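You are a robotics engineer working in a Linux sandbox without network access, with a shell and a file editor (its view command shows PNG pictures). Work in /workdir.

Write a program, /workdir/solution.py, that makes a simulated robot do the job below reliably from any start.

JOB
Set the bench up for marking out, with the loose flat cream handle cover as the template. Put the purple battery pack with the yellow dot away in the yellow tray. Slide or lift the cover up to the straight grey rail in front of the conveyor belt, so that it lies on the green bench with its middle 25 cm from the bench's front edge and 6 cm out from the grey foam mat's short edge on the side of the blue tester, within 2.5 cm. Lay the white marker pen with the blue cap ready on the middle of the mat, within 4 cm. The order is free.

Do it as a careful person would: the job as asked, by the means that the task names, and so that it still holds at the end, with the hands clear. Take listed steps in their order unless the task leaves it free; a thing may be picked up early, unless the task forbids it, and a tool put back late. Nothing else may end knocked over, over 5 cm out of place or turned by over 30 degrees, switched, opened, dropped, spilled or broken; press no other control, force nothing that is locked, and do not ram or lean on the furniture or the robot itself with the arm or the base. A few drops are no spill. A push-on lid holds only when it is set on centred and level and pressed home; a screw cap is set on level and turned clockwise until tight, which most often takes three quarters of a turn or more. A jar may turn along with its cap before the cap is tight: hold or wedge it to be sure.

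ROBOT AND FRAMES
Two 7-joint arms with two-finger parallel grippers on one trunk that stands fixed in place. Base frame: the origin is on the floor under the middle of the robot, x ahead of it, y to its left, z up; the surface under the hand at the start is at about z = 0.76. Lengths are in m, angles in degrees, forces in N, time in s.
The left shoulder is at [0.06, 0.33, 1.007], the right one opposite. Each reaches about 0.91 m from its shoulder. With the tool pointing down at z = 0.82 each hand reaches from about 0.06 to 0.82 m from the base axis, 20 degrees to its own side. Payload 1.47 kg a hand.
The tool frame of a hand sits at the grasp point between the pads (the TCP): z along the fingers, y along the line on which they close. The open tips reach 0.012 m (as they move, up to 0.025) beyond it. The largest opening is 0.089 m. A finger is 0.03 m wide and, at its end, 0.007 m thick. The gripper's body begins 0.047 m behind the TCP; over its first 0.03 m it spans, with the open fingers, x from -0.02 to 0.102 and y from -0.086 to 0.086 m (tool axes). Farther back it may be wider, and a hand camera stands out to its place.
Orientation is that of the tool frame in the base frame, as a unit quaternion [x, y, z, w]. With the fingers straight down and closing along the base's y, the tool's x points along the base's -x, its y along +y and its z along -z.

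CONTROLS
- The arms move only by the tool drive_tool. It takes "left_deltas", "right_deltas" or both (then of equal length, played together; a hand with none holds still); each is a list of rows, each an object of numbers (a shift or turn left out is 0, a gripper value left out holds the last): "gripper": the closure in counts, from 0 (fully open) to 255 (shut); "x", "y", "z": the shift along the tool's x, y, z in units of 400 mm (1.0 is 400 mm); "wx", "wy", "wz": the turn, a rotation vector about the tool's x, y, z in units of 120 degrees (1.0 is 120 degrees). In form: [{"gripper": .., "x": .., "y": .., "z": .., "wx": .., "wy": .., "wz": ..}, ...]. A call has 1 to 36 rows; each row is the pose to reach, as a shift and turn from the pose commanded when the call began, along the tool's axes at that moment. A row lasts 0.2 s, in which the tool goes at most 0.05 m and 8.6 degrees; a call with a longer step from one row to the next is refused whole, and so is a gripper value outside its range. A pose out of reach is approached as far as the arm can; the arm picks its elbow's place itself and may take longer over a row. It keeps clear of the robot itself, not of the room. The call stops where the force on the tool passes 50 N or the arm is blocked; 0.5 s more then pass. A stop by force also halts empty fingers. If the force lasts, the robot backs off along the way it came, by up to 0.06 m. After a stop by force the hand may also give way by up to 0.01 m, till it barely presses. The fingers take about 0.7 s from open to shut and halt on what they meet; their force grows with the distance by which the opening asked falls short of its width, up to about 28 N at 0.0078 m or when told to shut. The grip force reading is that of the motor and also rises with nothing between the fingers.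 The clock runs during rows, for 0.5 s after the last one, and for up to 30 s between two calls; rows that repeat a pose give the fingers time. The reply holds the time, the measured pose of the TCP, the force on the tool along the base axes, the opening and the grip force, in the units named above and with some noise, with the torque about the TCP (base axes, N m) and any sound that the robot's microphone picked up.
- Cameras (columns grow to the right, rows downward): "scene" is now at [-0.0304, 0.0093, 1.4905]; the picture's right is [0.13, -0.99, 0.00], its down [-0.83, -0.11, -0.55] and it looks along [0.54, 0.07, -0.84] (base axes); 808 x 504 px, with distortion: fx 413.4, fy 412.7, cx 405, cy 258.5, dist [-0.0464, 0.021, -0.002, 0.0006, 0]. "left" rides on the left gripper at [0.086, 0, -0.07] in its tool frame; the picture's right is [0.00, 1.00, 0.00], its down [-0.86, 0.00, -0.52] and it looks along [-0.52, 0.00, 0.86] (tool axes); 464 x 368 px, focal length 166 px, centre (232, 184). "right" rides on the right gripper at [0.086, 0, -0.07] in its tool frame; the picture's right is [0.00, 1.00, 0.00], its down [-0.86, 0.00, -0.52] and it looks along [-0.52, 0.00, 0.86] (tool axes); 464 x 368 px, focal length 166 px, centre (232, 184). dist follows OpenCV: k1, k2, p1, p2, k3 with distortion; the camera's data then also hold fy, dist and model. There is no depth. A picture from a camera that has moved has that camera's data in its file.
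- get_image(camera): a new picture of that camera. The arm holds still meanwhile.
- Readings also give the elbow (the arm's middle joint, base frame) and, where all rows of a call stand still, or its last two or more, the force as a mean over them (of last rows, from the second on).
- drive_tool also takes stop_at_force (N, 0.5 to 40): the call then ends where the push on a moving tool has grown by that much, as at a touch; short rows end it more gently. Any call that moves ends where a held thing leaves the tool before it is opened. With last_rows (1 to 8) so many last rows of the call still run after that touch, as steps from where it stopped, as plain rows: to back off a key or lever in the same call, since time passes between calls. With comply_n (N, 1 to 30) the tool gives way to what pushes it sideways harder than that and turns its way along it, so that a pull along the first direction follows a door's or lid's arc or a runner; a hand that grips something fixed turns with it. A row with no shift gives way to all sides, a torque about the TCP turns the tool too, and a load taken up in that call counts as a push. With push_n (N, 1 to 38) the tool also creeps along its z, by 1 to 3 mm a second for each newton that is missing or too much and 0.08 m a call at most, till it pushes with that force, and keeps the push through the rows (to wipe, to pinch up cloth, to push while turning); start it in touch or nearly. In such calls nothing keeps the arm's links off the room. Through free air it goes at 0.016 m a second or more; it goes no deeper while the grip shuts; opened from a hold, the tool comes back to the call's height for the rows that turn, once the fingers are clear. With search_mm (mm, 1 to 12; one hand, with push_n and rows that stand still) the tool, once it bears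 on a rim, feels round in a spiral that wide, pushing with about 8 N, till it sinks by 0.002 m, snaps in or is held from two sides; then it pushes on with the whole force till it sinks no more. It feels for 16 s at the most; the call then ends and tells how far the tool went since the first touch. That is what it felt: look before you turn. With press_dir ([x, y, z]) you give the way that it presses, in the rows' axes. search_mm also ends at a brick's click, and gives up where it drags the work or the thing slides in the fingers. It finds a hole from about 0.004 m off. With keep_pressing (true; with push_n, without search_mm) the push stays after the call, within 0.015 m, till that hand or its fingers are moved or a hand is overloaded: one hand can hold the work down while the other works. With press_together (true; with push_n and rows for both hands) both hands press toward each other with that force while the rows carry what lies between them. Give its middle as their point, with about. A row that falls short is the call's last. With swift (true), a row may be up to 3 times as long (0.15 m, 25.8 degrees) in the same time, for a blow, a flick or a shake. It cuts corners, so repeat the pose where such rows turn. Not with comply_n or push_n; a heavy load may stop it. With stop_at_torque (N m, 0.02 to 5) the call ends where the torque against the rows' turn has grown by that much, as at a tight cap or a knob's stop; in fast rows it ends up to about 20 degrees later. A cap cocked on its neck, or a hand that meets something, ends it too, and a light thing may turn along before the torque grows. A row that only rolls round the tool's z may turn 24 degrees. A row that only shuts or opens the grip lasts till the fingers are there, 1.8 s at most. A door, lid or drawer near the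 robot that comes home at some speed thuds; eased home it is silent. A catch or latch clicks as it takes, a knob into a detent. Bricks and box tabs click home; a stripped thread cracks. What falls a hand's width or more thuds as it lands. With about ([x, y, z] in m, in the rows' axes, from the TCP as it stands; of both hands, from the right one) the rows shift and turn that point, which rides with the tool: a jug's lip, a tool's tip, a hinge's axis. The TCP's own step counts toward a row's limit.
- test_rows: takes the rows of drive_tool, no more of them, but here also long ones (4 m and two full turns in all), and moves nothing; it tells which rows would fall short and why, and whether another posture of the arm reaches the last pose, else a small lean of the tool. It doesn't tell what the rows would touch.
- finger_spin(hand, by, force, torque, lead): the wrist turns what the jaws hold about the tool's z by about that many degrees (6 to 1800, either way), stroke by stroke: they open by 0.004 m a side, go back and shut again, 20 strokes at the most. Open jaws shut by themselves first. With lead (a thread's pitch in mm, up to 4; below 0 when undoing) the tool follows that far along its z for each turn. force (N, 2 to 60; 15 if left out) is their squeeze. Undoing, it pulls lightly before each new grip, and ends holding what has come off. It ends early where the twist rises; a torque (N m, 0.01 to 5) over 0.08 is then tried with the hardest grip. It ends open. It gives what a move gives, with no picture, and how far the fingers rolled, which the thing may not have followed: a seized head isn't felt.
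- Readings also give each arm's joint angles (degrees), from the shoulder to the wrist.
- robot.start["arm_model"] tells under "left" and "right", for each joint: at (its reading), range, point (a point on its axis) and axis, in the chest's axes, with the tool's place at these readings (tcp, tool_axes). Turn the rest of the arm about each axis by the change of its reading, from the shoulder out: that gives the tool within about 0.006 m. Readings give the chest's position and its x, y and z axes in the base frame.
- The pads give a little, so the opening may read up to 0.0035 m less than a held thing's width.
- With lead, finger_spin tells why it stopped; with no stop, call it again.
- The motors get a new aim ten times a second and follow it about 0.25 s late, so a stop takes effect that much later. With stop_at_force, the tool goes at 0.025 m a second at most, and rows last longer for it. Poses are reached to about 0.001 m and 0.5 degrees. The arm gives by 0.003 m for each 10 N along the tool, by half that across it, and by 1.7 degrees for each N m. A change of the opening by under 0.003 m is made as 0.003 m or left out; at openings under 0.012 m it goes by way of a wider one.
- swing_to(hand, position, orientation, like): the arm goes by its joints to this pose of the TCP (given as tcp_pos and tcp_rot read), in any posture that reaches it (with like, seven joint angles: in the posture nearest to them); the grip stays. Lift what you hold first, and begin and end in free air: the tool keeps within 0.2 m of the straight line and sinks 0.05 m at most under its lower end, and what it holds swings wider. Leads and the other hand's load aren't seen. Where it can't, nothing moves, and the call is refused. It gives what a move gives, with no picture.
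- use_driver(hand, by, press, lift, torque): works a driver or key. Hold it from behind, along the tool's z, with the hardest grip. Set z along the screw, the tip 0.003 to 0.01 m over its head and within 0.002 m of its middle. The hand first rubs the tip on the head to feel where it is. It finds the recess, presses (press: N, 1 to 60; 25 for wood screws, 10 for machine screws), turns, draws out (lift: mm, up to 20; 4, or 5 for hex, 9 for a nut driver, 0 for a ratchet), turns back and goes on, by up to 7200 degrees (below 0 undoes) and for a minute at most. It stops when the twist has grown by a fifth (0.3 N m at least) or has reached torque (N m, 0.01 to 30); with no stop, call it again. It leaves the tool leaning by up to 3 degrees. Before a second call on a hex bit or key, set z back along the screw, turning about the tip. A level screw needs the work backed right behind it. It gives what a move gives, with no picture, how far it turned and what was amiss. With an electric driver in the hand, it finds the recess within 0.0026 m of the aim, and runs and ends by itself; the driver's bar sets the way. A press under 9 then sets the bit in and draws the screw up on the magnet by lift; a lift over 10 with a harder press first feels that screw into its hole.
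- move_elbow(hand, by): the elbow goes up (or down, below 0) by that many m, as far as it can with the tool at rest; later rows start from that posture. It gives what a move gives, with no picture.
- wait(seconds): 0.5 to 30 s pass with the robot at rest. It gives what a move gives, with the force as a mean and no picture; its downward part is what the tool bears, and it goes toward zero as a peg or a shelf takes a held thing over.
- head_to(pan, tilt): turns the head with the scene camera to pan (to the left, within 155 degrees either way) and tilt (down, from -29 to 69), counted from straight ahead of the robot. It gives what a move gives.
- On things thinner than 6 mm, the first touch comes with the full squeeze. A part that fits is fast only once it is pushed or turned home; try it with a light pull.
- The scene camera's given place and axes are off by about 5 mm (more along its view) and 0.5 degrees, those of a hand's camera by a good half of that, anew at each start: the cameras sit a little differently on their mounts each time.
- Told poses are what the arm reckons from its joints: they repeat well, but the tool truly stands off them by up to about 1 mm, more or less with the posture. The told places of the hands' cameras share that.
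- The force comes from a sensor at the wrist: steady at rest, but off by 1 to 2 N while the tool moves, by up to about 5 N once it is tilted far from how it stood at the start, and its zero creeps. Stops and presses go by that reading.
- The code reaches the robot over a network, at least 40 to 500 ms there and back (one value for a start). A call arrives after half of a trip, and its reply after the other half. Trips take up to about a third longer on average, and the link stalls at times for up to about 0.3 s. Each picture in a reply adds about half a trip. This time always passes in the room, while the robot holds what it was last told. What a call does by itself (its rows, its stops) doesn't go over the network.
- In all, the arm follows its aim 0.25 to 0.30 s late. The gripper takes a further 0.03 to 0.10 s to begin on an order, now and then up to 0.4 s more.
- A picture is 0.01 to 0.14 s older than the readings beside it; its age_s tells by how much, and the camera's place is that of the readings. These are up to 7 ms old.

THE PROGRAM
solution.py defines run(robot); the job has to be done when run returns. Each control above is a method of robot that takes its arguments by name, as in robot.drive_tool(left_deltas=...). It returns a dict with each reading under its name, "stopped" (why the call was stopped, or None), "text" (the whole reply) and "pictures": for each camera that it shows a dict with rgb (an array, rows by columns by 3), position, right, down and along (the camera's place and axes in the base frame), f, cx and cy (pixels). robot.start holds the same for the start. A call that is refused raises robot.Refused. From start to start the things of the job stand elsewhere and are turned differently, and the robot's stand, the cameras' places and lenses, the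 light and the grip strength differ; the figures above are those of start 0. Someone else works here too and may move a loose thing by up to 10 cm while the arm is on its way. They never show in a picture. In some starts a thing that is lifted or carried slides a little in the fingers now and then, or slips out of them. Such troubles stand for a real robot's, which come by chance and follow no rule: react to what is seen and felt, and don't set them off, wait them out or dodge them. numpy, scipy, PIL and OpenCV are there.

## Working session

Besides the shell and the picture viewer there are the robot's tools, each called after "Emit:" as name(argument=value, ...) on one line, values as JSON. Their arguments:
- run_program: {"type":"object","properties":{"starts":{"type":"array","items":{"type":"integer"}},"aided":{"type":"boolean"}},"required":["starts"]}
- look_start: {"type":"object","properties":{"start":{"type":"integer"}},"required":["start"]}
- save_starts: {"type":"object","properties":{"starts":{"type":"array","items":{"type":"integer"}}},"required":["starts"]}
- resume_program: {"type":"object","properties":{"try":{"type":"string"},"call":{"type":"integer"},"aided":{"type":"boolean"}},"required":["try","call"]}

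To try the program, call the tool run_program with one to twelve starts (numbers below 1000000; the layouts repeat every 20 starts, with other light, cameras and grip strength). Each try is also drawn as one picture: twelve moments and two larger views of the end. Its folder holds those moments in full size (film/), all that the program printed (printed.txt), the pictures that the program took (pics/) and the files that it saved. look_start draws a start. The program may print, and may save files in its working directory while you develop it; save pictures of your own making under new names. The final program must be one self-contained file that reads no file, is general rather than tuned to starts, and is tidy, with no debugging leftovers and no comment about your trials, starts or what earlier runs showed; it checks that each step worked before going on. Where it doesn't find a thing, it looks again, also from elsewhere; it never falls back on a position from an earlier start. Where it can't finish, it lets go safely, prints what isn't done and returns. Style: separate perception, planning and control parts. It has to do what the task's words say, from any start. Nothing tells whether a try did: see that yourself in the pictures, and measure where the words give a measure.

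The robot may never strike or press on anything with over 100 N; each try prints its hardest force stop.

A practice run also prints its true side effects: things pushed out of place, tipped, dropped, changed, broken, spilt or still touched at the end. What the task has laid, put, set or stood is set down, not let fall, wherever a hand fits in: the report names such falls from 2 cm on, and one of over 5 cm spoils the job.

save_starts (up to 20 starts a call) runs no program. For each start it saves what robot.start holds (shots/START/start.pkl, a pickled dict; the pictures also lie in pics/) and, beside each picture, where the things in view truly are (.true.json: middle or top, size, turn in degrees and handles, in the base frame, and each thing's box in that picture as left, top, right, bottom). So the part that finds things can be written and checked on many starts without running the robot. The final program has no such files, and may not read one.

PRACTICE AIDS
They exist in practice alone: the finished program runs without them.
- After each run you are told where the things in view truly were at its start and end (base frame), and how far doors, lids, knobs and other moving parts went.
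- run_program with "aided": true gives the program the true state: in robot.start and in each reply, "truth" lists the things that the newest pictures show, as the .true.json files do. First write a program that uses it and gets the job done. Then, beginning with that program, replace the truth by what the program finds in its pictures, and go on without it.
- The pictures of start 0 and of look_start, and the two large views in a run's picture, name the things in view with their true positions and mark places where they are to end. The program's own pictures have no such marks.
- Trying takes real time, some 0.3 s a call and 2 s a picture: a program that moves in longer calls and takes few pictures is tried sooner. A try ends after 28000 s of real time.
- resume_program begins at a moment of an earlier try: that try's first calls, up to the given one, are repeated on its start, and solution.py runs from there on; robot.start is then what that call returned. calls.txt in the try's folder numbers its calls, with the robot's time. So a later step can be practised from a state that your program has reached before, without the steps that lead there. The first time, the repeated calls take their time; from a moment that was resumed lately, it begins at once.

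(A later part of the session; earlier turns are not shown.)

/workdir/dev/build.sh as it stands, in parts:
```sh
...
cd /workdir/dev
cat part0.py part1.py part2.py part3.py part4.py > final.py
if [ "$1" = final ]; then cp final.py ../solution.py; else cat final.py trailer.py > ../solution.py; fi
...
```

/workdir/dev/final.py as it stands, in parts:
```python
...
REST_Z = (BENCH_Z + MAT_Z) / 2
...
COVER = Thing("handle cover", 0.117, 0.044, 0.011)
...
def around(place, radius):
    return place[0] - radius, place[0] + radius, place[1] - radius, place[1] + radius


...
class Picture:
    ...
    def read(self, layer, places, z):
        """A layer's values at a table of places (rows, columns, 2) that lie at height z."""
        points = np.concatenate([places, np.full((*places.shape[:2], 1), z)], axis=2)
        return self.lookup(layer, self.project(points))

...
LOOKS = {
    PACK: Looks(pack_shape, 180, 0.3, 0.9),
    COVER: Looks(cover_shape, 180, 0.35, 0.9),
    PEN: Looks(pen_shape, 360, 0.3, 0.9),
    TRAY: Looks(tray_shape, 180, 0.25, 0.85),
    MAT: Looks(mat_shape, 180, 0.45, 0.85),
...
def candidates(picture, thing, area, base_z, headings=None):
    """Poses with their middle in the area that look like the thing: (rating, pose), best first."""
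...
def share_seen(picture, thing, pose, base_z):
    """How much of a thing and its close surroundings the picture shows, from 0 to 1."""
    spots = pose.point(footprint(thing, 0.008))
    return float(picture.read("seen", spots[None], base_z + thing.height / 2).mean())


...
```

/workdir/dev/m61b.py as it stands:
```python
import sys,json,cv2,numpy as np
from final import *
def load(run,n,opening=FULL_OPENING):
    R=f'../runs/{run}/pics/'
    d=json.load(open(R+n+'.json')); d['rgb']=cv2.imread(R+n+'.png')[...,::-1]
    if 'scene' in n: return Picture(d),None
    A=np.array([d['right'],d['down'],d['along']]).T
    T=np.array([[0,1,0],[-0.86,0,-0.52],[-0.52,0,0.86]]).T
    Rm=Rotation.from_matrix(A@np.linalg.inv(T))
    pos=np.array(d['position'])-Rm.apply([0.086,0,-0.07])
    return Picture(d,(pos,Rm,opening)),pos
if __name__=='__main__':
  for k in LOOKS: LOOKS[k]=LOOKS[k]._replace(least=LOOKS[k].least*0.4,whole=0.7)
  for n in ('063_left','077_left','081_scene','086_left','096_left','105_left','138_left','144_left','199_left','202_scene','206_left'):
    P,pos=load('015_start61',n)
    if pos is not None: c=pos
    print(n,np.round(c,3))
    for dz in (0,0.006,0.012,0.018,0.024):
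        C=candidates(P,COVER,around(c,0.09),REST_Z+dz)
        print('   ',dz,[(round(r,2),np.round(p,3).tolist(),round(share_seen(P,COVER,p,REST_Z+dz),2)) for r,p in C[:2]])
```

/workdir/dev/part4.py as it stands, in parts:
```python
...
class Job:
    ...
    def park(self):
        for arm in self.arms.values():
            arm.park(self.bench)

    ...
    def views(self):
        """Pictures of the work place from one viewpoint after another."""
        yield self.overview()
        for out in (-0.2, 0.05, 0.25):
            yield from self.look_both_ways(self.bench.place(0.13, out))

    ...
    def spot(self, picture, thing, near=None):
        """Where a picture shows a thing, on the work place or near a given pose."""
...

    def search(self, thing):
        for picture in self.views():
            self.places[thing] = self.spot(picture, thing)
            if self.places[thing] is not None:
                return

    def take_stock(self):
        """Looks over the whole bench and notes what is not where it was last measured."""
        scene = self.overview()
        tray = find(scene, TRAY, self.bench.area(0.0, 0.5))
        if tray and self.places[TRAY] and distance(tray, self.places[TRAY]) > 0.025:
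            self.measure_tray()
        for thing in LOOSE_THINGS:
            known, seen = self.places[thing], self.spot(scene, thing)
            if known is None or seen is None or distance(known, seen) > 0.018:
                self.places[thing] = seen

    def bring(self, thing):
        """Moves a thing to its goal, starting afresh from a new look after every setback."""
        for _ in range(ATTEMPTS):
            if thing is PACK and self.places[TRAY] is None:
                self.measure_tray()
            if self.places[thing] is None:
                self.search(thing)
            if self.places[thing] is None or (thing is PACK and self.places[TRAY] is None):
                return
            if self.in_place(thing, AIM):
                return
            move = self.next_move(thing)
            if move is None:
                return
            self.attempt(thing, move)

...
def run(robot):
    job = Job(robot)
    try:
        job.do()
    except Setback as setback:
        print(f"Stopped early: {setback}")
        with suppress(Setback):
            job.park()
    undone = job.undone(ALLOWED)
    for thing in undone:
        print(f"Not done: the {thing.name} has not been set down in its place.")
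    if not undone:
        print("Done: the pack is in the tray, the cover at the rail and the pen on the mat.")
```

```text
truly, at the start (base frame, m): yellow dotted pack middle [0.365, 0.135, 0.774], turned 144.0 degrees; returns tray top [0.438, -0.25, 0.762], turned -104.0 degrees; handle cover middle [0.568, 0.101, 0.771], turned -90.0 degrees; rail right of the mat top [0.595, -0.035, 0.76], turned -90.0 degrees; marker pen middle [0.56, 0.22, 0.774], turned -90.0 degrees; foam mat top [0.47, 0.19, 0.765], turned -90.0 degrees; right flap of the carton of battery packs middle [0.472, 0.464, 0.922], turned to 170.1 degrees (shut 0.0, open 170.0); backing paper middle [0.504, -0.072, 0.761], its own corners [[0.49, -0.068, 0.76], [0.499, -0.086, 0.76], [0.516, -0.077, 0.767], [0.509, -0.058, 0.76]], 100% lying open; backing paper middle [0.473, -0.058, 0.761], its own corners [[0.457, -0.069, 0.76], [0.473, -0.077, 0.76], [0.487, -0.048, 0.768], [0.472, -0.039, 0.763]], 100% lying open; backing paper middle [0.504, -0.038, 0.761], its own corners [[0.506, -0.023, 0.76], [0.488, -0.036, 0.76], [0.502, -0.052, 0.767], [0.519, -0.04, 0.76]], 100% lying open; returns tray middle [0.438, -0.25, 0.775], turned -104.0 degrees; red dotted pack middle [0.449, -0.301, 0.773], turned -21.0 degrees; tester power switch middle [0.523, -0.343, 0.807], turned to -0.0 degrees (shut 0.0, open 24.0); battery pack middle [0.492, 0.438, 0.793], turned 170.0 degrees; battery pack middle [0.445, 0.429, 0.769], turned -117.0 degrees; battery pack middle [0.448, 0.476, 0.788], turned -90.0 degrees
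truly, at the end (base frame, m): yellow dotted pack middle [0.44, -0.2, 0.773], turned 166.0 degrees; returns tray top [0.438, -0.25, 0.762], turned -104.0 degrees; handle cover middle [0.602, -0.069, 0.766], turned -180.0 degrees; rail right of the mat top [0.595, -0.035, 0.76], turned -90.0 degrees; marker pen middle [0.466, 0.196, 0.774], turned -101.0 degrees; foam mat top [0.47, 0.19, 0.765], turned -90.0 degrees; right flap of the carton of battery packs middle [0.472, 0.464, 0.922], turned to 170.1 degrees (shut 0.0, open 170.0); battery pack middle [0.456, 0.554, 0.885], turned -78.0 degrees; near flap of the carton of battery packs middle [0.283, 0.632, 0.963], turned to 92.0 degrees (shut 0.0, open 120.0); battery pack middle [0.49, 0.591, 0.886], turned 123.0 degrees; battery pack middle [0.52, 0.558, 0.874], turned -67.0 degrees; battery pack middle [0.546, 0.59, 0.894], turned -2.0 degrees; battery pack middle [0.408, 0.594, 0.855], turned 60.0 degrees; battery pack middle [0.458, 0.618, 0.854], turned 74.0 degrees; battery pack middle [0.424, 0.652, 0.867], turned -178.0 degrees; battery pack middle [0.385, 0.584, 0.837], turned 38.0 degrees
truly, parts that move: right flap of the carton of battery packs turns from 0 (shut) to 170 (open) degrees: 170.1 at the start, 170.1 to 170.1 on the way, 170.1 at the end; tester power switch turns from 0 (shut) to 24 (open) degrees: -0 at the start, -0 to -0 on the way, -0 at the end; near flap of the carton of battery packs turns from 0 (shut) to 120 (open) degrees: 92 at the start, 92 to 92 on the way, 92 at the end; test button slides from 0 (shut) to 4 (open) mm: -0 at the start, -0 to -0 on the way, -0 at the end; charger power switch turns from 0 (shut) to 24 (open) degrees: -0 at the start, -0 to -0 on the way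, -0 at the end; gauge vane turns from 0 (shut) to 360 (open) degrees: 0 at the start, 0 to 0 on the way, 0 at the end; fan button slides from 0 (shut) to 1 (open) mm: -0 at the start, -0 to -0 on the way, -0 at the end
marker pen: the fingers did not close on it as planned
Done: the pack is in the tray, the cover at the rail and the pen on the mat.

start 112: the program ran to its end; ended at 150 s after 84 calls; force stops 0; side effects: none; picture: runs/018_start112/film.png
truly, at the start (base frame, m): yellow dotted pack middle [0.549, 0.139, 0.774], turned -73.0 degrees; returns tray top [0.486, -0.163, 0.762], turned 77.0 degrees; handle cover middle [0.436, 0.248, 0.771], turned -90.0 degrees; rail right of the mat top [0.645, 0.015, 0.76], turned -90.0 degrees; marker pen middle [0.498, 0.36, 0.774], turned 13.0 degrees; foam mat top [0.52, 0.24, 0.765], turned -90.0 degrees; right flap of the carton of battery packs middle [0.522, 0.514, 0.922], turned to 170.1 degrees (shut 0.0, open 170.0); red dotted pack middle [0.474, -0.112, 0.773], turned 160.0 degrees; backing paper middle [0.523, -0.008, 0.761], its own corners [[0.507, -0.019, 0.76], [0.523, -0.027, 0.76], [0.537, 0.002, 0.768], [0.522, 0.011, 0.763]], 100% lying open; battery pack middle [0.506, 0.604, 0.885], turned -78.0 degrees; backing paper middle [0.554, -0.023, 0.761], its own corners [[0.54, -0.018, 0.76], [0.549, -0.037, 0.76], [0.566, -0.027, 0.767], [0.559, -0.009, 0.76]], 100% lying open; backing paper middle [0.554, 0.012, 0.761], its own corners [[0.556, 0.027, 0.76], [0.538, 0.014, 0.76], [0.552, -0.002, 0.767], [0.569, 0.009, 0.76]], 100% lying open; battery pack middle [0.542, 0.488, 0.793], turned 170.0 degrees; returns tray middle [0.486, -0.163, 0.775], turned 77.0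 degrees; battery pack middle [0.57, 0.608, 0.874], turned -67.0 degrees; battery pack middle [0.498, 0.526, 0.788], turned -90.0 degrees
truly, at the end (base frame, m): yellow dotted pack middle [0.487, -0.212, 0.773], turned -13.0 degrees; returns tray top [0.486, -0.163, 0.762], turned 77.0 degrees; handle cover middle [0.651, -0.017, 0.766], turned -180.0 degrees; rail right of the mat top [0.645, 0.015, 0.76], turned -90.0 degrees; marker pen middle [0.515, 0.241, 0.774], turned 13.0 degrees; foam mat top [0.52, 0.24, 0.765], turned -90.0 degrees; right flap of the carton of battery packs middle [0.522, 0.514, 0.922], turned to 170.1 degrees (shut 0.0, open 170.0); near flap of the carton of battery packs middle [0.333, 0.681, 0.963], turned to 92.0 degrees (shut 0.0, open 120.0); battery pack middle [0.506, 0.604, 0.885], turned -78.0 degrees; battery pack middle [0.54, 0.641, 0.886], turned 123.0 degrees; battery pack middle [0.458, 0.643, 0.855], turned 60.0 degrees; battery pack middle [0.57, 0.608, 0.874], turned -67.0 degrees; battery pack middle [0.371, 0.652, 0.851], turned 87.0 degrees; battery pack middle [0.436, 0.634, 0.837], turned 38.0 degrees; battery pack middle [0.596, 0.639, 0.894], turned -2.0 degrees; battery pack middle [0.401, 0.702, 0.874], turned 31.0 degrees
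truly, parts that move: right flap of the carton of battery packs turns from 0 (shut) to 170 (open) degrees: 170.1 at the start, 170.1 to 170.1 on the way, 170.1 at the end; near flap of the carton of battery packs turns from 0 (shut) to 120 (open) degrees: 92 at the start, 92 to 92 on the way, 92 at the end; tester power switch turns from 0 (shut) to 24 (open) degrees: -0 at the start, -0 to -0 on the way, -0 at the end; test button slides from 0 (shut) to 4 (open) mm: -0 at the start, -0 to -0 on the way, -0 at the end; gauge vane turns from 0 (shut) to 360 (open) degrees: 0 at the start, 0 to 0 on the way, 0 at the end; charger power switch turns from 0 (shut) to 24 (open) degrees: -0 at the start, -0 to -0 on the way, -0 at the end; fan button slides from 0 (shut) to 1 (open) mm: -0 at the start, -0 to -0 on the way, -0 at the end
Done: the pack is in the tray, the cover at the rail and the pen on the mat.

start 115: the program ran to its end; ended at 164 s after 93 calls; force stops 0; side effects: none; picture: runs/018_start115/film.png
truly, at the start (base frame, m): yellow dotted pack middle [0.366, 0.024, 0.774], turned -15.0 degrees; returns tray top [0.42, -0.212, 0.762], turned 72.0 degrees; handle cover middle [0.535, 0.099, 0.771], turned -90.0 degrees; rail right of the mat top [0.595, -0.035, 0.76], turned -90.0 degrees; marker pen middle [0.563, 0.251, 0.774], turned 175.0 degrees; foam mat top [0.47, 0.19, 0.765], turned -90.0 degrees; tester power switch middle [0.523, -0.343, 0.807], turned to -0.0 degrees (shut 0.0, open 24.0); returns tray middle [0.42, -0.212, 0.775], turned 72.0 degrees; red dotted pack middle [0.412, -0.16, 0.773], turned 155.0 degrees; backing paper middle [0.504, -0.073, 0.761], its own corners [[0.49, -0.068, 0.76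], [0.499, -0.087, 0.76], [0.516, -0.077, 0.767], [0.509, -0.059, 0.76]], 100% lying open; backing paper middle [0.473, -0.058, 0.761], its own corners [[0.457, -0.069, 0.76], [0.473, -0.077, 0.76], [0.487, -0.048, 0.768], [0.472, -0.039, 0.763]], 100% lying open; backing paper middle [0.504, -0.038, 0.761], its own corners [[0.506, -0.023, 0.76], [0.488, -0.036, 0.76], [0.502, -0.052, 0.767], [0.519, -0.041, 0.76]], 100% lying open; plug of the red dotted pack middle [0.384, -0.252, 0.766], turned 173.0 degrees; test button middle [0.526, -0.425, 0.809], slid to -0.0 (shut 0.0, open 0.004); right flap of the carton of battery packs middle [0.472, 0.464, 0.922], turned to 170.1 degrees (shut 0.0, open 170.0); battery pack middle [0.492, 0.438, 0.793], turned 170.0 degrees
truly, at the end (base frame, m): yellow dotted pack middle [0.416, -0.262, 0.773], turned -18.0 degrees; returns tray top [0.42, -0.212, 0.762], turned 72.0 degrees; handle cover middle [0.601, -0.065, 0.766], turned 0.0 degrees; rail right of the mat top [0.595, -0.035, 0.76], turned -90.0 degrees; marker pen middle [0.467, 0.197, 0.774], turned 176.0 degrees; foam mat top [0.47, 0.19, 0.765], turned -90.0 degrees; right flap of the carton of battery packs middle [0.472, 0.464, 0.922], turned to 170.1 degrees (shut 0.0, open 170.0); battery pack middle [0.456, 0.554, 0.885], turned -78.0 degrees; near flap of the carton of battery packs middle [0.283, 0.631, 0.963], turned to 92.0 degrees (shut 0.0, open 120.0); battery pack middle [0.49, 0.591, 0.886], turned 123.0 degrees; battery pack middle [0.52, 0.558, 0.874], turned -67.0 degrees; battery pack middle [0.546, 0.589, 0.894], turned -2.0 degrees; battery pack middle [0.408, 0.593, 0.855], turned 60.0 degrees; battery pack middle [0.458, 0.618, 0.854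], turned 74.0 degrees; battery pack middle [0.424, 0.652, 0.867], turned -178.0 degrees; battery pack middle [0.386, 0.584, 0.837], turned 38.0 degrees
truly, parts that move: tester power switch turns from 0 (shut) to 24 (open) degrees: -0 at the start, -0 to -0 on the way, -0 at the end; test button slides from 0 (shut) to 4 (open) mm: -0 at the start, -0 to -0 on the way, -0 at the end; right flap of the carton of battery packs turns from 0 (shut) to 170 (open) degrees: 170.1 at the start, 170.1 to 170.1 on the way, 170.1 at the end; charger power switch turns from 0 (shut) to 24 (open) degrees: -0 at the start, -0 to -0 on the way, -0 at the end; near flap of the carton of battery packs turns from 0 (shut) to 120 (open) degrees: 92 at the start, 92 to 92 on the way, 92 at the end; fan button slides from 0 (shut) to 1 (open) mm: -0 at the start, -0 to -0 on the way, -0 at the end
Not done: the handle cover has not been set down in its place.

start 116: the program ran to its end; ended at 131 s after 80 calls; force stops 0; side effects: none; picture: runs/018_start116/film.png
truly, at the start (base frame, m): yellow dotted pack middle [0.361, 0.138, 0.774], turned 35.0 degrees; returns tray top [0.468, -0.258, 0.762], turned -111.0 degrees; handle cover middle [0.508, 0.08, 0.771], turned -90.0 degrees; rail right of the mat top [0.595, -0.035, 0.76], turned -90.0 degrees; marker pen middle [0.444, 0.307, 0.774], turned -64.0 degrees; foam mat top [0.47, 0.19, 0.765], turned -90.0 degrees; right flap of the carton of battery packs middle [0.472, 0.464, 0.922], turned to 170.1 degrees (shut 0.0, open 170.0); backing paper middle [0.504, -0.073, 0.761], its own corners [[0.49, -0.068, 0.76], [0.499, -0.087, 0.76], [0.516, -0.077, 0.767], [0.509, -0.059, 0.76]],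 100% lying open; backing paper middle [0.473, -0.058, 0.761], its own corners [[0.457, -0.069, 0.76], [0.473, -0.077, 0.76], [0.487, -0.048, 0.768], [0.472, -0.039, 0.763]], 100% lying open; backing paper middle [0.504, -0.038, 0.761], its own corners [[0.506, -0.023, 0.76], [0.488, -0.036, 0.76], [0.502, -0.052, 0.767], [0.519, -0.041, 0.76]], 100% lying open; plug of the yellow dotted pack middle [0.302, 0.204, 0.741], turned 55.0 degrees; returns tray middle [0.468, -0.258, 0.775], turned -111.0 degrees; battery pack middle [0.492, 0.438, 0.793], turned 170.0 degrees; battery pack middle [0.445, 0.429, 0.769], turned -117.0 degrees; tester power switch middle [0.523, -0.343, 0.807], turned to -0.0 degrees (shut 0.0, open 24.0); red dotted pack middle [0.473, -0.31, 0.773], turned -28.0 degrees
truly, at the end (base frame, m): yellow dotted pack middle [0.476, -0.212, 0.773], turned 160.0 degrees; returns tray top [0.468, -0.258, 0.762], turned -111.0 degrees; handle cover middle [0.603, -0.071, 0.766], turned 0.0 degrees; rail right of the mat top [0.595, -0.035, 0.76], turned -90.0 degrees; marker pen middle [0.465, 0.198, 0.774], turned -63.0 degrees; foam mat top [0.47, 0.19, 0.765], turned -90.0 degrees; right flap of the carton of battery packs middle [0.472, 0.464, 0.922], turned to 170.1 degrees (shut 0.0, open 170.0); battery pack middle [0.456, 0.554, 0.885], turned -78.0 degrees; near flap of the carton of battery packs middle [0.283, 0.631, 0.963], turned to 92.0 degrees (shut 0.0, open 120.0); battery pack middle [0.49, 0.591, 0.886], turned 123.0 degrees; battery pack middle [0.52, 0.558, 0.874], turned -67.0 degrees; battery pack middle [0.546, 0.589, 0.894], turned -2.0 degrees; battery pack middle [0.408, 0.593, 0.855], turned 60.0 degrees; battery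 pack middle [0.458, 0.618, 0.854], turned 74.0 degrees; battery pack middle [0.424, 0.652, 0.867], turned -178.0 degrees; battery pack middle [0.386, 0.584, 0.837], turned 38.0 degrees
truly, parts that move: right flap of the carton of battery packs turns from 0 (shut) to 170 (open) degrees: 170.1 at the start, 170.1 to 170.1 on the way, 170.1 at the end; tester power switch turns from 0 (shut) to 24 (open) degrees: -0 at the start, -0 to -0 on the way, -0 at the end; near flap of the carton of battery packs turns from 0 (shut) to 120 (open) degrees: 92 at the start, 92 to 92 on the way, 92 at the end; test button slides from 0 (shut) to 4 (open) mm: -0 at the start, -0 to -0 on the way, -0 at the end; charger power switch turns from 0 (shut) to 24 (open) degrees: -0 at the start, -0 to -0 on the way, -0 at the end
Done: the pack is in the tray, the cover at the rail and the pen on the mat.

start 119: the program ran to its end; ended at 141 s after 82 calls; force stops 0; side effects: none; picture: runs/018_start119/film.png
truly, at the start (base frame, m): yellow dotted pack middle [0.366, 0.027, 0.774], turned -171.0 degrees; returns tray top [0.438, -0.32, 0.762], turned -159.0 degrees; handle cover middle [0.522, 0.019, 0.771], turned -90.0 degrees; rail right of the mat top [0.595, -0.085, 0.76], turned -90.0 degrees; marker pen middle [0.437, 0.282, 0.774], turned -1.0 degrees; foam mat top [0.47, 0.14, 0.765], turned -90.0 degrees; backing paper middle [0.473, -0.108, 0.761], its own corners [[0.457, -0.119, 0.76], [0.473, -0.127, 0.76], [0.487, -0.098, 0.768], [0.472, -0.089, 0.763]], 100% lying open; backing paper middle [0.504, -0.123, 0.761], its own corners [[0.49, -0.118, 0.76], [0.499, -0.137, 0.76], [0.516, -0.127, 0.767], [0.509, -0.109, 0.76]],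 100% lying open; backing paper middle [0.504, -0.088, 0.761], its own corners [[0.506, -0.073, 0.76], [0.488, -0.086, 0.76], [0.502, -0.102, 0.767], [0.519, -0.091, 0.76]], 100% lying open; right flap of the carton of battery packs middle [0.472, 0.414, 0.922], turned to 170.1 degrees (shut 0.0, open 170.0); returns tray middle [0.438, -0.32, 0.775], turned -159.0 degrees; red dotted pack middle [0.402, -0.359, 0.773], turned -76.0 degrees; tester power switch middle [0.523, -0.393, 0.807], turned to -0.0 degrees (shut 0.0, open 24.0); battery pack middle [0.492, 0.388, 0.793], turned 170.0 degrees; battery pack middle [0.445, 0.379, 0.769], turned -117.0 degrees; battery pack middle [0.448, 0.426, 0.788], turned -90.0 degrees
truly, at the end (base frame, m): yellow dotted pack middle [0.48, -0.291, 0.773], turned 112.0 degrees; returns tray top [0.438, -0.32, 0.762], turned -159.0 degrees; handle cover middle [0.602, -0.115, 0.766], turned 0.0 degrees; rail right of the mat top [0.595, -0.085, 0.76], turned -90.0 degrees; marker pen middle [0.477, 0.142, 0.774], turned 0.0 degrees; foam mat top [0.47, 0.14, 0.765], turned -90.0 degrees; right flap of the carton of battery packs middle [0.472, 0.414, 0.922], turned to 170.1 degrees (shut 0.0, open 170.0); near flap of the carton of battery packs middle [0.283, 0.581, 0.963], turned to 92.0 degrees (shut 0.0, open 120.0); battery pack middle [0.456, 0.504, 0.885], turned -78.0 degrees; battery pack middle [0.49, 0.541, 0.886], turned 123.0 degrees; battery pack middle [0.546, 0.539, 0.894], turned -2.0 degrees; battery pack middle [0.52, 0.508, 0.874], turned -67.0 degrees; battery pack middle [0.408, 0.543, 0.855], turned 60.0 degrees; battery pack middle [0.424, 0.602, 0.867], turned -178.0 degrees; battery pack middle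 [0.351, 0.602, 0.874], turned 31.0 degrees; battery pack middle [0.458, 0.568, 0.854], turned 74.0 degrees
truly, parts that move: right flap of the carton of battery packs turns from 0 (shut) to 170 (open) degrees: 170.1 at the start, 170.1 to 170.1 on the way, 170.1 at the end; tester power switch turns from 0 (shut) to 24 (open) degrees: -0 at the start, -0 to -0 on the way, -0 at the end; test button slides from 0 (shut) to 4 (open) mm: -0 at the start, -0 to -0 on the way, -0 at the end; near flap of the carton of battery packs turns from 0 (shut) to 120 (open) degrees: 92 at the start, 92 to 92 on the way, 92 at the end; charger power switch turns from 0 (shut) to 24 (open) degrees: -0 at the start, -0 to -0 on the way, -0 at the end
Done: the pack is in the tray, the cover at the rail and the pen on the mat.

start 121: the program ran to its end; ended at 143 s after 80 calls; force stops 0; side effects: none; picture: runs/018_start121/film.png
truly, at the start (base frame, m): yellow dotted pack middle [0.368, 0.218, 0.774], turned 162.0 degrees; returns tray top [0.481, -0.209, 0.762], turned -144.0 degrees; handle cover middle [0.434, 0.317, 0.771], turned -90.0 degrees; rail right of the mat top [0.595, 0.015, 0.76], turned -90.0 degrees; marker pen middle [0.516, 0.161, 0.774], turned 53.0 degrees; foam mat top [0.47, 0.24, 0.765], turned -90.0 degrees; right flap of the carton of battery packs middle [0.472, 0.514, 0.922], turned to 170.1 degrees (shut 0.0, open 170.0); battery pack middle [0.456, 0.604, 0.885], turned -78.0 degrees; backing paper middle [0.473, -0.008, 0.761], its own corners [[0.457, -0.019, 0.76], [0.473, -0.027, 0.76], [0.487, 0.002, 0.768], [0.472, 0.011, 0.763]], 100% lying open; backing paper middle [0.504, -0.023, 0.761], its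 own corners [[0.49, -0.018, 0.76], [0.499, -0.037, 0.76], [0.516, -0.027, 0.767], [0.509, -0.009, 0.76]], 100% lying open; backing paper middle [0.504, 0.012, 0.761], its own corners [[0.506, 0.027, 0.76], [0.488, 0.014, 0.76], [0.502, -0.002, 0.767], [0.519, 0.009, 0.76]], 100% lying open; battery pack middle [0.52, 0.608, 0.874], turned -67.0 degrees; battery pack middle [0.492, 0.488, 0.793], turned 170.0 degrees; battery pack middle [0.49, 0.641, 0.886], turned 123.0 degrees; battery pack middle [0.546, 0.639, 0.894], turned -2.0 degrees; battery pack middle [0.448, 0.526, 0.788], turned -90.0 degrees
truly, at the end (base frame, m): yellow dotted pack middle [0.513, -0.173, 0.773], turned 127.0 degrees; returns tray top [0.481, -0.209, 0.762], turned -144.0 degrees; handle cover middle [0.598, -0.019, 0.766], turned 180.0 degrees; rail right of the mat top [0.595, 0.015, 0.76], turned -90.0 degrees; marker pen middle [0.469, 0.245, 0.774], turned 52.0 degrees; foam mat top [0.47, 0.24, 0.765], turned -90.0 degrees; right flap of the carton of battery packs middle [0.472, 0.514, 0.922], turned to 170.1 degrees (shut 0.0, open 170.0); battery pack middle [0.456, 0.604, 0.885], turned -78.0 degrees; near flap of the carton of battery packs middle [0.283, 0.681, 0.963], turned to 92.0 degrees (shut 0.0, open 120.0); battery pack middle [0.49, 0.641, 0.886], turned 123.0 degrees; battery pack middle [0.52, 0.608, 0.874], turned -67.0 degrees; battery pack middle [0.546, 0.639, 0.894], turned -2.0 degrees; battery pack middle [0.408, 0.643, 0.855], turned 60.0 degrees; gauge vane middle [0.475, -0.7, 0.894], turned to 0.0 degrees (shut 0.0, open 360.0); battery pack middle [0.386, 0.634, 0.837], turned 38.0 degrees; battery pack middle [0.458, 0.668, 0.854], turned 74.0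 degrees
truly, parts that move: right flap of the carton of battery packs turns from 0 (shut) to 170 (open) degrees: 170.1 at the start, 170.1 to 170.1 on the way, 170.1 at the end; gauge vane turns from 0 (shut) to 360 (open) degrees: 0 at the start, 0 to 0 on the way, 0 at the end; near flap of the carton of battery packs turns from 0 (shut) to 120 (open) degrees: 92 at the start, 92 to 92 on the way, 92 at the end; tester power switch turns from 0 (shut) to 24 (open) degrees: -0 at the start, -0 to -0 on the way, -0 at the end; test button slides from 0 (shut) to 4 (open) mm: -0 at the start, -0 to -0 on the way, -0 at the end; charger power switch turns from 0 (shut) to 24 (open) degrees: -0 at the start, -0 to -0 on the way, -0 at the end; fan button slides from 0 (shut) to 1 (open) mm: -0 at the start, -0 to -0 on the way, -0 at the end
Done: the pack is in the tray, the cover at the rail and the pen on the mat.

start 124: the program ran to its end; ended at 142 s after 82 calls; force stops 0; side effects: none; picture: runs/018_start124/film.png
truly, at the start (base frame, m): yellow dotted pack middle [0.433, -0.018, 0.774], turned 167.0 degrees; returns tray top [0.462, -0.284, 0.762], turned -87.0 degrees; handle cover middle [0.599, 0.082, 0.771], turned -90.0 degrees; rail right of the mat top [0.645, -0.085, 0.76], turned -90.0 degrees; marker pen middle [0.532, 0.284, 0.774], turned -178.0 degrees; foam mat top [0.52, 0.14, 0.765], turned -90.0 degrees; backing paper middle [0.554, -0.123, 0.761], its own corners [[0.54, -0.118, 0.76], [0.549, -0.137, 0.76], [0.566, -0.127, 0.767], [0.559, -0.109, 0.76]], 100% lying open; backing paper middle [0.554, -0.088, 0.761], its own corners [[0.556, -0.073, 0.76], [0.538, -0.086, 0.76], [0.552, -0.102, 0.767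], [0.569, -0.091, 0.76]], 100% lying open; backing paper middle [0.523, -0.108, 0.761], its own corners [[0.507, -0.119, 0.76], [0.523, -0.127, 0.76], [0.537, -0.098, 0.768], [0.522, -0.089, 0.763]], 100% lying open; plug of the red dotted pack middle [0.481, -0.234, 0.766], turned 13.0 degrees; tester power switch middle [0.573, -0.393, 0.807], turned to -0.0 degrees (shut 0.0, open 24.0); returns tray middle [0.462, -0.284, 0.775], turned -87.0 degrees; red dotted pack middle [0.487, -0.33, 0.773], turned -4.0 degrees; right flap of the carton of battery packs middle [0.522, 0.414, 0.922], turned to 170.1 degrees (shut 0.0, open 170.0); test button middle [0.576, -0.475, 0.809], slid to -0.0 (shut 0.0, open 0.004); battery pack middle [0.837, -0.049, 0.774], turned 77.0 degrees
truly, at the end (base frame, m): yellow dotted pack middle [0.451, -0.237, 0.773], turned -177.0 degrees; returns tray top [0.462, -0.284, 0.762], turned -87.0 degrees; handle cover middle [0.651, -0.114, 0.766], turned 1.0 degrees; rail right of the mat top [0.645, -0.085, 0.76], turned -90.0 degrees; marker pen middle [0.521, 0.144, 0.774], turned -178.0 degrees; foam mat top [0.52, 0.14, 0.765], turned -90.0 degrees; near flap of the carton of battery packs middle [0.333, 0.581, 0.963], turned to 92.0 degrees (shut 0.0, open 120.0); right flap of the carton of battery packs middle [0.522, 0.414, 0.922], turned to 170.1 degrees (shut 0.0, open 170.0); battery pack middle [0.506, 0.504, 0.885], turned -78.0 degrees; battery pack middle [0.54, 0.541, 0.886], turned 123.0 degrees; battery pack middle [0.401, 0.602, 0.874], turned 31.0 degrees; battery pack middle [0.458, 0.543, 0.855], turned 60.0 degrees; battery pack middle [0.474, 0.602, 0.867], turned -178.0 degrees; battery pack middle [0.371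, 0.552, 0.851], turned 87.0 degrees; battery pack middle [0.436, 0.534, 0.837], turned 38.0 degrees; battery pack middle [0.372, 0.523, 0.84], turned -79.0 degrees
truly, parts that move: tester power switch turns from 0 (shut) to 24 (open) degrees: -0 at the start, -0 to -0 on the way, -0 at the end; right flap of the carton of battery packs turns from 0 (shut) to 170 (open) degrees: 170.1 at the start, 170.1 to 170.1 on the way, 170.1 at the end; test button slides from 0 (shut) to 4 (open) mm: -0 at the start, -0 to -0 on the way, -0 at the end; near flap of the carton of battery packs turns from 0 (shut) to 120 (open) degrees: 92 at the start, 92 to 92 on the way, 92 at the end; charger power switch turns from 0 (shut) to 24 (open) degrees: -0 at the start, -0 to -0 on the way, -0 at the end
Done: the pack is in the tray, the cover at the rail and the pen on the mat.

start 133: the program ran to its end; ended at 156 s after 94 calls; force stops 0; side effects: none; picture: runs/018_start133/film.png
truly, at the start (base frame, m): yellow dotted pack middle [0.473, 0.163, 0.774], turned -124.0 degrees; returns tray top [0.39, -0.221, 0.762], turned -148.0 degrees; handle cover middle [0.419, 0.314, 0.771], turned -90.0 degrees; rail right of the mat top [0.545, 0.015, 0.76], turned -90.0 degrees; marker pen middle [0.326, 0.143, 0.774], turned 126.0 degrees; foam mat top [0.42, 0.24, 0.765], turned -90.0 degrees; backing paper middle [0.454, -0.022, 0.761], its own corners [[0.44, -0.018, 0.76], [0.449, -0.037, 0.76], [0.466, -0.027, 0.767], [0.459, -0.009, 0.76]], 100% lying open; backing paper middle [0.423, -0.008, 0.761], its own corners [[0.407, -0.019, 0.76], [0.423, -0.027, 0.76], [0.437, 0.002, 0.768], [0.422, 0.011, 0.763]], 100% lying open; backing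 paper middle [0.454, 0.012, 0.761], its own corners [[0.456, 0.027, 0.76], [0.438, 0.014, 0.76], [0.452, -0.002, 0.767], [0.469, 0.009, 0.76]], 100% lying open; returns tray middle [0.39, -0.221, 0.775], turned -148.0 degrees; tester power switch middle [0.473, -0.293, 0.807], turned to -0.0 degrees (shut 0.0, open 24.0); red dotted pack middle [0.363, -0.266, 0.773], turned -65.0 degrees; right flap of the carton of battery packs middle [0.422, 0.514, 0.922], turned to 170.1 degrees (shut 0.0, open 170.0); test button middle [0.476, -0.375, 0.809], slid to -0.0 (shut 0.0, open 0.004); battery pack middle [0.442, 0.488, 0.793], turned 170.0 degrees; battery pack middle [0.395, 0.479, 0.769], turned -117.0 degrees
truly, at the end (base frame, m): yellow dotted pack middle [0.427, -0.186, 0.773], turned 122.0 degrees; returns tray top [0.39, -0.221, 0.762], turned -148.0 degrees; handle cover middle [0.551, -0.02, 0.766], turned 180.0 degrees; rail right of the mat top [0.545, 0.015, 0.76], turned -90.0 degrees; marker pen middle [0.421, 0.244, 0.775], turned 107.0 degrees; foam mat top [0.42, 0.24, 0.765], turned -90.0 degrees; right flap of the carton of battery packs middle [0.422, 0.514, 0.922], turned to 170.1 degrees (shut 0.0, open 170.0); battery pack middle [0.406, 0.604, 0.885], turned -78.0 degrees; battery pack middle [0.47, 0.608, 0.874], turned -67.0 degrees; battery pack middle [0.44, 0.641, 0.886], turned 123.0 degrees; battery pack middle [0.496, 0.639, 0.894], turned -2.0 degrees; battery pack middle [0.54, 0.62, 0.875], turned 53.0 degrees; far flap of the carton of battery packs middle [0.607, 0.674, 0.962], turned to 81.0 degrees (shut 0.0, open 120.0); gauge vane middle [0.425, -0.7, 0.894], turned to 0.0 degrees (shut 0.0, open 360.0); near flap of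 the carton of battery packs middle [0.233, 0.681, 0.963], turned to 92.0 degrees (shut 0.0, open 120.0); battery pack middle [0.358, 0.643, 0.855], turned 60.0 degrees
truly, parts that move: tester power switch turns from 0 (shut) to 24 (open) degrees: -0 at the start, -0 to -0 on the way, -0 at the end; right flap of the carton of battery packs turns from 0 (shut) to 170 (open) degrees: 170.1 at the start, 170.1 to 170.1 on the way, 170.1 at the end; test button slides from 0 (shut) to 4 (open) mm: -0 at the start, -0 to -0 on the way, -0 at the end; far flap of the carton of battery packs turns from 0 (shut) to 120 (open) degrees: 81 at the start, 81 to 81 on the way, 81 at the end; near flap of the carton of battery packs turns from 0 (shut) to 120 (open) degrees: 92 at the start, 92 to 92 on the way, 92 at the end; gauge vane turns from 0 (shut) to 360 (open) degrees: 0 at the start, 0 to 0 on the way, 0 at the end; charger power switch turns from 0 (shut) to 24 (open) degrees: -0 at the start, -0 to -0 on the way, -0 at the end; fan button slides from 0 (shut) to 1 (open) mm: -0 at the start, -0 to -0 on the way, -0 at the end
marker pen: the fingers did not close on it as planned
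Done: the pack is in the tray, the cover at the rail and the pen on the mat.

start 134: the program ran to its end; ended at 127 s after 80 calls; force stops 0; side effects: none; picture: runs/018_start134/film.png
truly, at the start (base frame, m): yellow dotted pack middle [0.472, 0.066, 0.774], turned -170.0 degrees; returns tray top [0.44, -0.216, 0.762], turned -90.0 degrees; handle cover middle [0.426, 0.212, 0.771], turned -90.0 degrees; rail right of the mat top [0.595, -0.035, 0.76], turned -90.0 degrees; marker pen middle [0.358, 0.108, 0.774], turned -83.0 degrees; foam mat top [0.47, 0.19, 0.765], turned -90.0 degrees; right flap of the carton of battery packs middle [0.472, 0.464, 0.922], turned to 170.1 degrees (shut 0.0, open 170.0); backing paper middle [0.504, -0.073, 0.761], its own corners [[0.49, -0.068, 0.76], [0.499, -0.087, 0.76], [0.516, -0.077, 0.767], [0.509, -0.059, 0.76]], 100% lying open; backing paper middle [0.473, -0.058, 0.761], its own corners [[0.457, -0.069, 0.76], [0.473, -0.077, 0.76], [0.487, -0.048, 0.768], [0.472, -0.039, 0.763]], 100% lying open; backing paper middle [0.504, -0.038, 0.761], its own corners [[0.507, -0.023, 0.76], [0.488, -0.035, 0.76], [0.5, -0.051, 0.767], [0.519, -0.042, 0.761]], 100% lying open; returns tray middle [0.44, -0.216, 0.775], turned -90.0 degrees; red dotted pack middle [0.463, -0.263, 0.773], turned -7.0 degrees; tester power switch middle [0.523, -0.343, 0.807], turned to -0.0 degrees (shut 0.0, open 24.0); battery pack middle [0.492, 0.438, 0.793], turned 170.0 degrees; battery pack middle [0.445, 0.429, 0.769], turned -117.0 degrees; battery pack middle [0.448, 0.476, 0.788], turned -90.0 degrees
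truly, at the end (base frame, m): yellow dotted pack middle [0.429, -0.167, 0.773], turned 180.0 degrees; returns tray top [0.44, -0.216, 0.762], turned -90.0 degrees; handle cover middle [0.599, -0.074, 0.766], turned -179.0 degrees; rail right of the mat top [0.595, -0.035, 0.76], turned -90.0 degrees; marker pen middle [0.465, 0.193, 0.774], turned -82.0 degrees; foam mat top [0.47, 0.19, 0.765], turned -90.0 degrees; right flap of the carton of battery packs middle [0.472, 0.464, 0.922], turned to 170.1 degrees (shut 0.0, open 170.0); battery pack middle [0.456, 0.554, 0.885], turned -78.0 degrees; near flap of the carton of battery packs middle [0.283, 0.631, 0.963], turned to 92.0 degrees (shut 0.0, open 120.0); battery pack middle [0.49, 0.591, 0.886], turned 123.0 degrees; battery pack middle [0.52, 0.558, 0.874], turned -67.0 degrees; battery pack middle [0.546, 0.589, 0.894], turned -2.0 degrees; battery pack middle [0.408, 0.593, 0.855], turned 60.0 degrees; battery pack middle [0.458, 0.618, 0.854], turned 74.0 degrees; battery pack middle [0.424, 0.652, 0.867], turned -178.0 degrees; battery pack middle [0.386, 0.584, 0.837], turned 38.0 degrees
truly, parts that move: right flap of the carton of battery packs turns from 0 (shut) to 170 (open) degrees: 170.1 at the start, 170.1 to 170.1 on the way, 170.1 at the end; tester power switch turns from 0 (shut) to 24 (open) degrees: -0 at the start, -0 to -0 on the way, -0 at the end; near flap of the carton of battery packs turns from 0 (shut) to 120 (open) degrees: 92 at the start, 92 to 92 on the way, 92 at the end; charger power switch turns from 0 (shut) to 24 (open) degrees: -0 at the start, -0 to -0 on the way, -0 at the end; test button slides from 0 (shut) to 4 (open) mm: -0 at the start, -0 to -0 on the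 way, -0 at the end; gauge vane turns from 0 (shut) to 360 (open) degrees: 0 at the start, 0 to 0 on the way, 0 at the end; fan button slides from 0 (shut) to 1 (open) mm: -0 at the start, -0 to -0 on the way, -0 at the end
Done: the pack is in the tray, the cover at the rail and the pen on the mat.
```

```bash
cd /workdir/dev && ls ../runs/018_start115/pics | grep png | tr '\n' ' '; cat > m115.py <<'E'
from m61b import *
import glob,os
R='../runs/018_start115/pics/'
ns=[os.path.basename(f)[:-4] for f in sorted(glob.glob(R+'*.png'))][9:]
for k in LOOKS: LOOKS[k]=LOOKS[k]._replace(least=LOOKS[k].least*0.4,whole=0.7)
for n in ns:
    P,pos=load('018_start115',n)
    C=candidates(P,COVER,around((0.58,0.0),0.12),REST_Z)
    print(n,pos is not None and np.round(pos,3),[(round(r,2),np.round(p,3).tolist(),round(share_seen(P,COVER,p,REST_Z),2)) for r,p in C[:2]])
ims=[cv2.imread(R+n+'.png') for n in ns[-9:]]
ims=[x if x.shape[0]==368 else x[60:428,150:614] for x in ims]
cv2.imwrite('o.png',np.vstack([np.hstack(ims[i:i+3]) for i in (0,3,6)]))
E
python3 m115.py
```

```text
000_left.png 000_right.png 000_scene.png 007_scene.png 009_right.png 012_right.png 014_scene.png 016_right.png 019_right.png 021_scene.png 026_right.png 034_right.png 043_right.png 049_right.png 052_right.png 059_right.png 068_right.png 076_left.png 083_left.png 093_left.png 096_scene.png 097_scene.png 099_left.png 102_left.png 104_scene.png 105_scene.png 107_left.png 110_left.png 112_scene.png 021_scene False [(0.45, [0.541, 0.097, 0.102], 1.0), (0.23, [0.648, -0.041, 98.722], 1.0)]
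026_right [0.36  0.024 0.846] []
034_right [0.366 0.025 0.791] []
043_right [ 0.417 -0.26   0.836] []
049_right [ 0.416 -0.261  0.845] []
052_right [0.534 0.099 0.846] [(0.62, [0.534, 0.099, 0.376], 1.0)]
059_right [0.535 0.098 0.791] [(0.55, [0.531, 0.098, 0.465], 1.0)]
068_right [ 0.601 -0.067  0.846] [(0.93, [0.598, -0.064, 90.565], 1.0), (0.22, [0.648, -0.117, 78.518], 0.99)]
076_left [0.558 0.251 0.846] []
083_left [0.563 0.247 0.792] []
093_left [0.467 0.195 0.845] []
096_scene False [(0.35, [0.605, -0.066, 94.405], 1.0), (0.19, [0.648, 0.038, 91.121], 1.0)]
097_scene False [(0.34, [0.605, -0.066, 94.046], 1.0), (0.19, [0.648, 0.037, 90.919], 1.0)]
099_left [0.479 0.191 0.998] []
102_left [0.48  0.192 1.   ] [(0.64, [0.597, -0.062, 90.465], 1.0)]
104_scene False [(0.34, [0.605, -0.066, 94.218], 1.0), (0.19, [0.648, 0.067, 92.209], 1.0)]
105_scene False [(0.33, [0.605, -0.066, 94.262], 1.0), (0.2, [0.648, 0.037, 90.901], 1.0)]
107_left [0.48  0.19  1.002] []
110_left [0.479 0.192 1.001] [(0.62, [0.597, -0.063, 90.196], 1.0)]
112_scene False [(0.32, [0.605, -0.066, 94.149], 1.0), (0.19, [0.648, 0.037, 91.289], 1.0)]
```

View /workdir/dev/o.png

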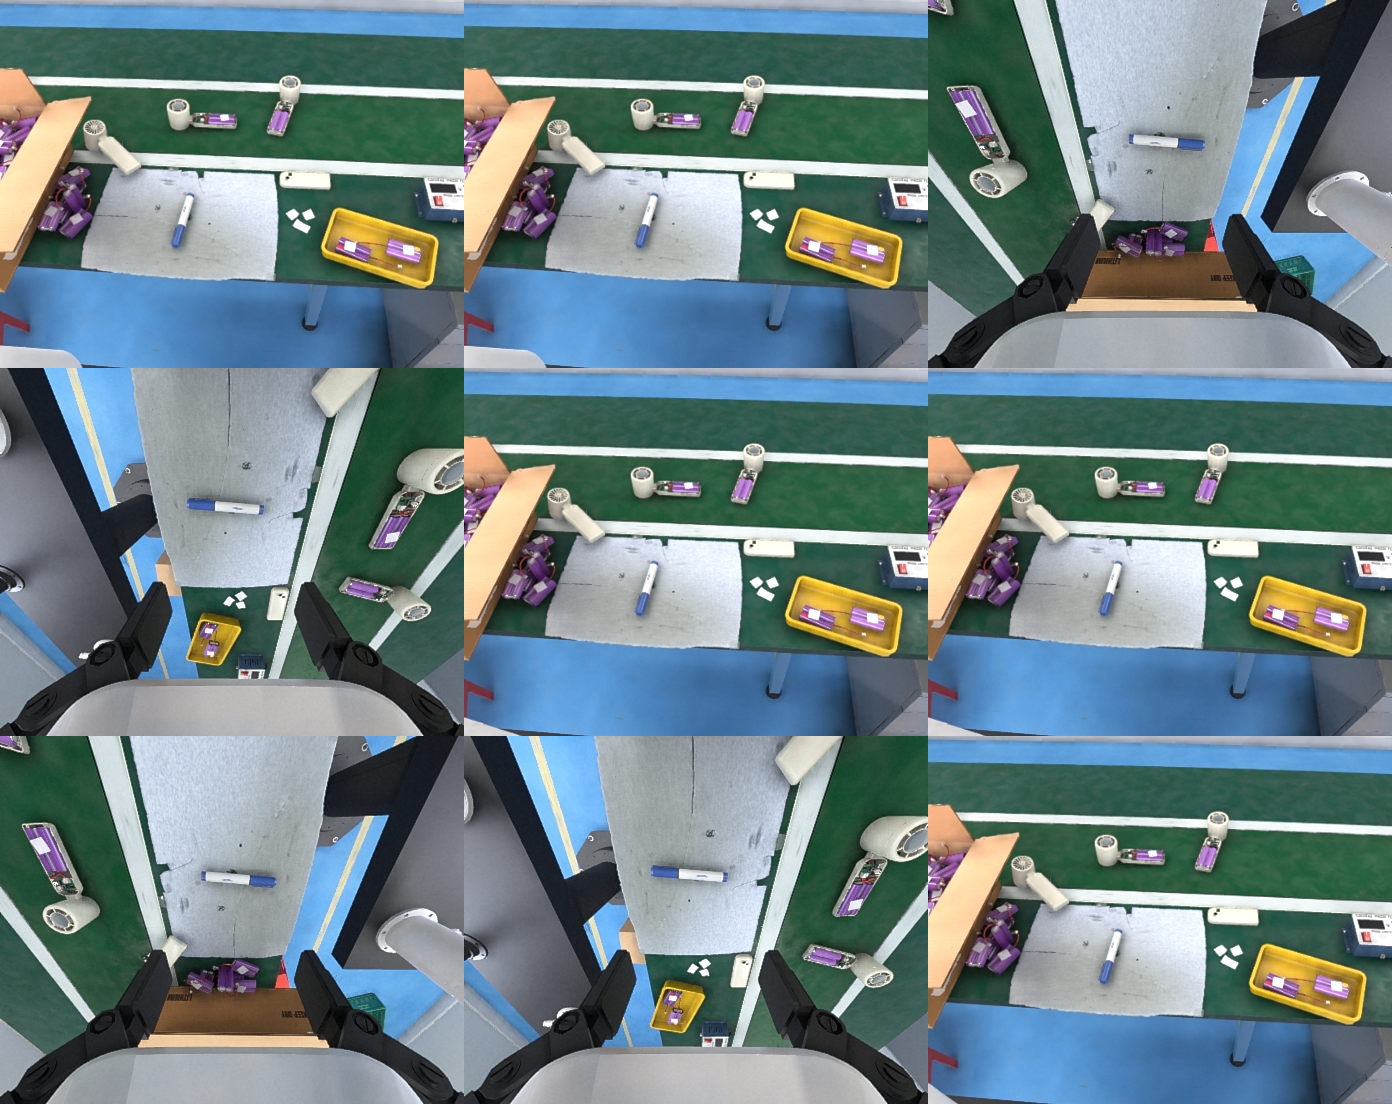

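```bash
cd /workdir/dev && mkdir -p v018 && cp part*.py final.py v018/ && python3 - <<'E'
def sub(a,b):
    global p
    assert p.count(a)==1,(a,p.count(a))
    p=p.replace(a,b)
p=open('part4.py').read()
sub('''    def search(self, thing):
        for picture in self.views():
            self.places[thing] = self.spot(picture, thing)
            if self.places[thing] is not None:
                return
''','''    def search(self, thing):
        """Where a thing is seen from one viewpoint or another, or None."""
        for picture in self.views():
            pose = self.spot(picture, thing)
            if pose is not None:
                return pose
        return None
''')
sub("known, seen = self.places[thing], self.spot(scene, thing)","known, seen = self.places[thing], self.spot(scene, thing) or self.search(thing)")
sub('''            if self.places[thing] is None:
                self.search(thing)
''','''            self.places[thing] = self.places[thing] or self.search(thing)
''')
sub('''        print(f"Stopped early: {setback}")
        with suppress(Setback):
            job.park()
''','''        print(f"Stopped early: {setback}")
    with suppress(Setback):
        job.park()
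''')
open('part4.py','w').write(p)
E
./build.sh final && cmp final.py ../solution.py
```

```text
1227 final.py
```

Emit:
run_program(starts=[115])

```text
start 115: the program ran to its end; ended at 136 s after 82 calls; force stops 0; side effects: none; picture: runs/019_start115/film.png
truly, at the start (base frame, m): yellow dotted pack middle [0.366, 0.024, 0.774], turned -15.0 degrees; returns tray top [0.42, -0.212, 0.762], turned 72.0 degrees; handle cover middle [0.535, 0.099, 0.771], turned -90.0 degrees; rail right of the mat top [0.595, -0.035, 0.76], turned -90.0 degrees; marker pen middle [0.563, 0.251, 0.774], turned 175.0 degrees; foam mat top [0.47, 0.19, 0.765], turned -90.0 degrees; tester power switch middle [0.523, -0.343, 0.807], turned to -0.0 degrees (shut 0.0, open 24.0); returns tray middle [0.42, -0.212, 0.775], turned 72.0 degrees; red dotted pack middle [0.412, -0.16, 0.773], turned 155.0 degrees; backing paper middle [0.504, -0.073, 0.761], its own corners [[0.49, -0.068, 0.76], [0.499, -0.087, 0.76], [0.516, -0.077, 0.767], [0.509, -0.059, 0.76]], 100% lying open; backing paper middle [0.473, -0.058, 0.761], its own corners [[0.457, -0.069, 0.76], [0.473, -0.077, 0.76], [0.487, -0.048, 0.768], [0.472, -0.039, 0.763]], 100% lying open; backing paper middle [0.504, -0.038, 0.761], its own corners [[0.506, -0.023, 0.76], [0.488, -0.036, 0.76], [0.502, -0.052, 0.767], [0.519, -0.041, 0.76]], 100% lying open; plug of the red dotted pack middle [0.384, -0.252, 0.766], turned 173.0 degrees; test button middle [0.526, -0.425, 0.809], slid to -0.0 (shut 0.0, open 0.004); right flap of the carton of battery packs middle [0.472, 0.464, 0.922], turned to 170.1 degrees (shut 0.0, open 170.0); battery pack middle [0.492, 0.438, 0.793], turned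 170.0 degrees
truly, at the end (base frame, m): yellow dotted pack middle [0.416, -0.26, 0.773], turned -17.0 degrees; returns tray top [0.42, -0.212, 0.762], turned 72.0 degrees; handle cover middle [0.601, -0.066, 0.766], turned 1.0 degrees; rail right of the mat top [0.595, -0.035, 0.76], turned -90.0 degrees; marker pen middle [0.467, 0.197, 0.774], turned 176.0 degrees; foam mat top [0.47, 0.19, 0.765], turned -90.0 degrees; right flap of the carton of battery packs middle [0.472, 0.464, 0.922], turned to 170.1 degrees (shut 0.0, open 170.0); battery pack middle [0.456, 0.554, 0.885], turned -78.0 degrees; near flap of the carton of battery packs middle [0.283, 0.631, 0.963], turned to 92.0 degrees (shut 0.0, open 120.0); battery pack middle [0.49, 0.591, 0.886], turned 123.0 degrees; battery pack middle [0.52, 0.558, 0.874], turned -67.0 degrees; battery pack middle [0.546, 0.589, 0.894], turned -2.0 degrees; battery pack middle [0.408, 0.593, 0.855], turned 60.0 degrees; battery pack middle [0.458, 0.618, 0.854], turned 74.0 degrees; battery pack middle [0.424, 0.652, 0.867], turned -178.0 degrees; battery pack middle [0.386, 0.584, 0.837], turned 38.0 degrees
truly, parts that move: tester power switch turns from 0 (shut) to 24 (open) degrees: -0 at the start, -0 to -0 on the way, -0 at the end; test button slides from 0 (shut) to 4 (open) mm: -0 at the start, -0 to -0 on the way, -0 at the end; right flap of the carton of battery packs turns from 0 (shut) to 170 (open) degrees: 170.1 at the start, 170.1 to 170.1 on the way, 170.1 at the end; charger power switch turns from 0 (shut) to 24 (open) degrees: -0 at the start, -0 to -0 on the way, -0 at the end; near flap of the carton of battery packs turns from 0 (shut) to 120 (open) degrees: 92 at the start, 92 to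 92 on the way, 92 at the end
Done: the pack is in the tray, the cover at the rail and the pen on the mat.
```

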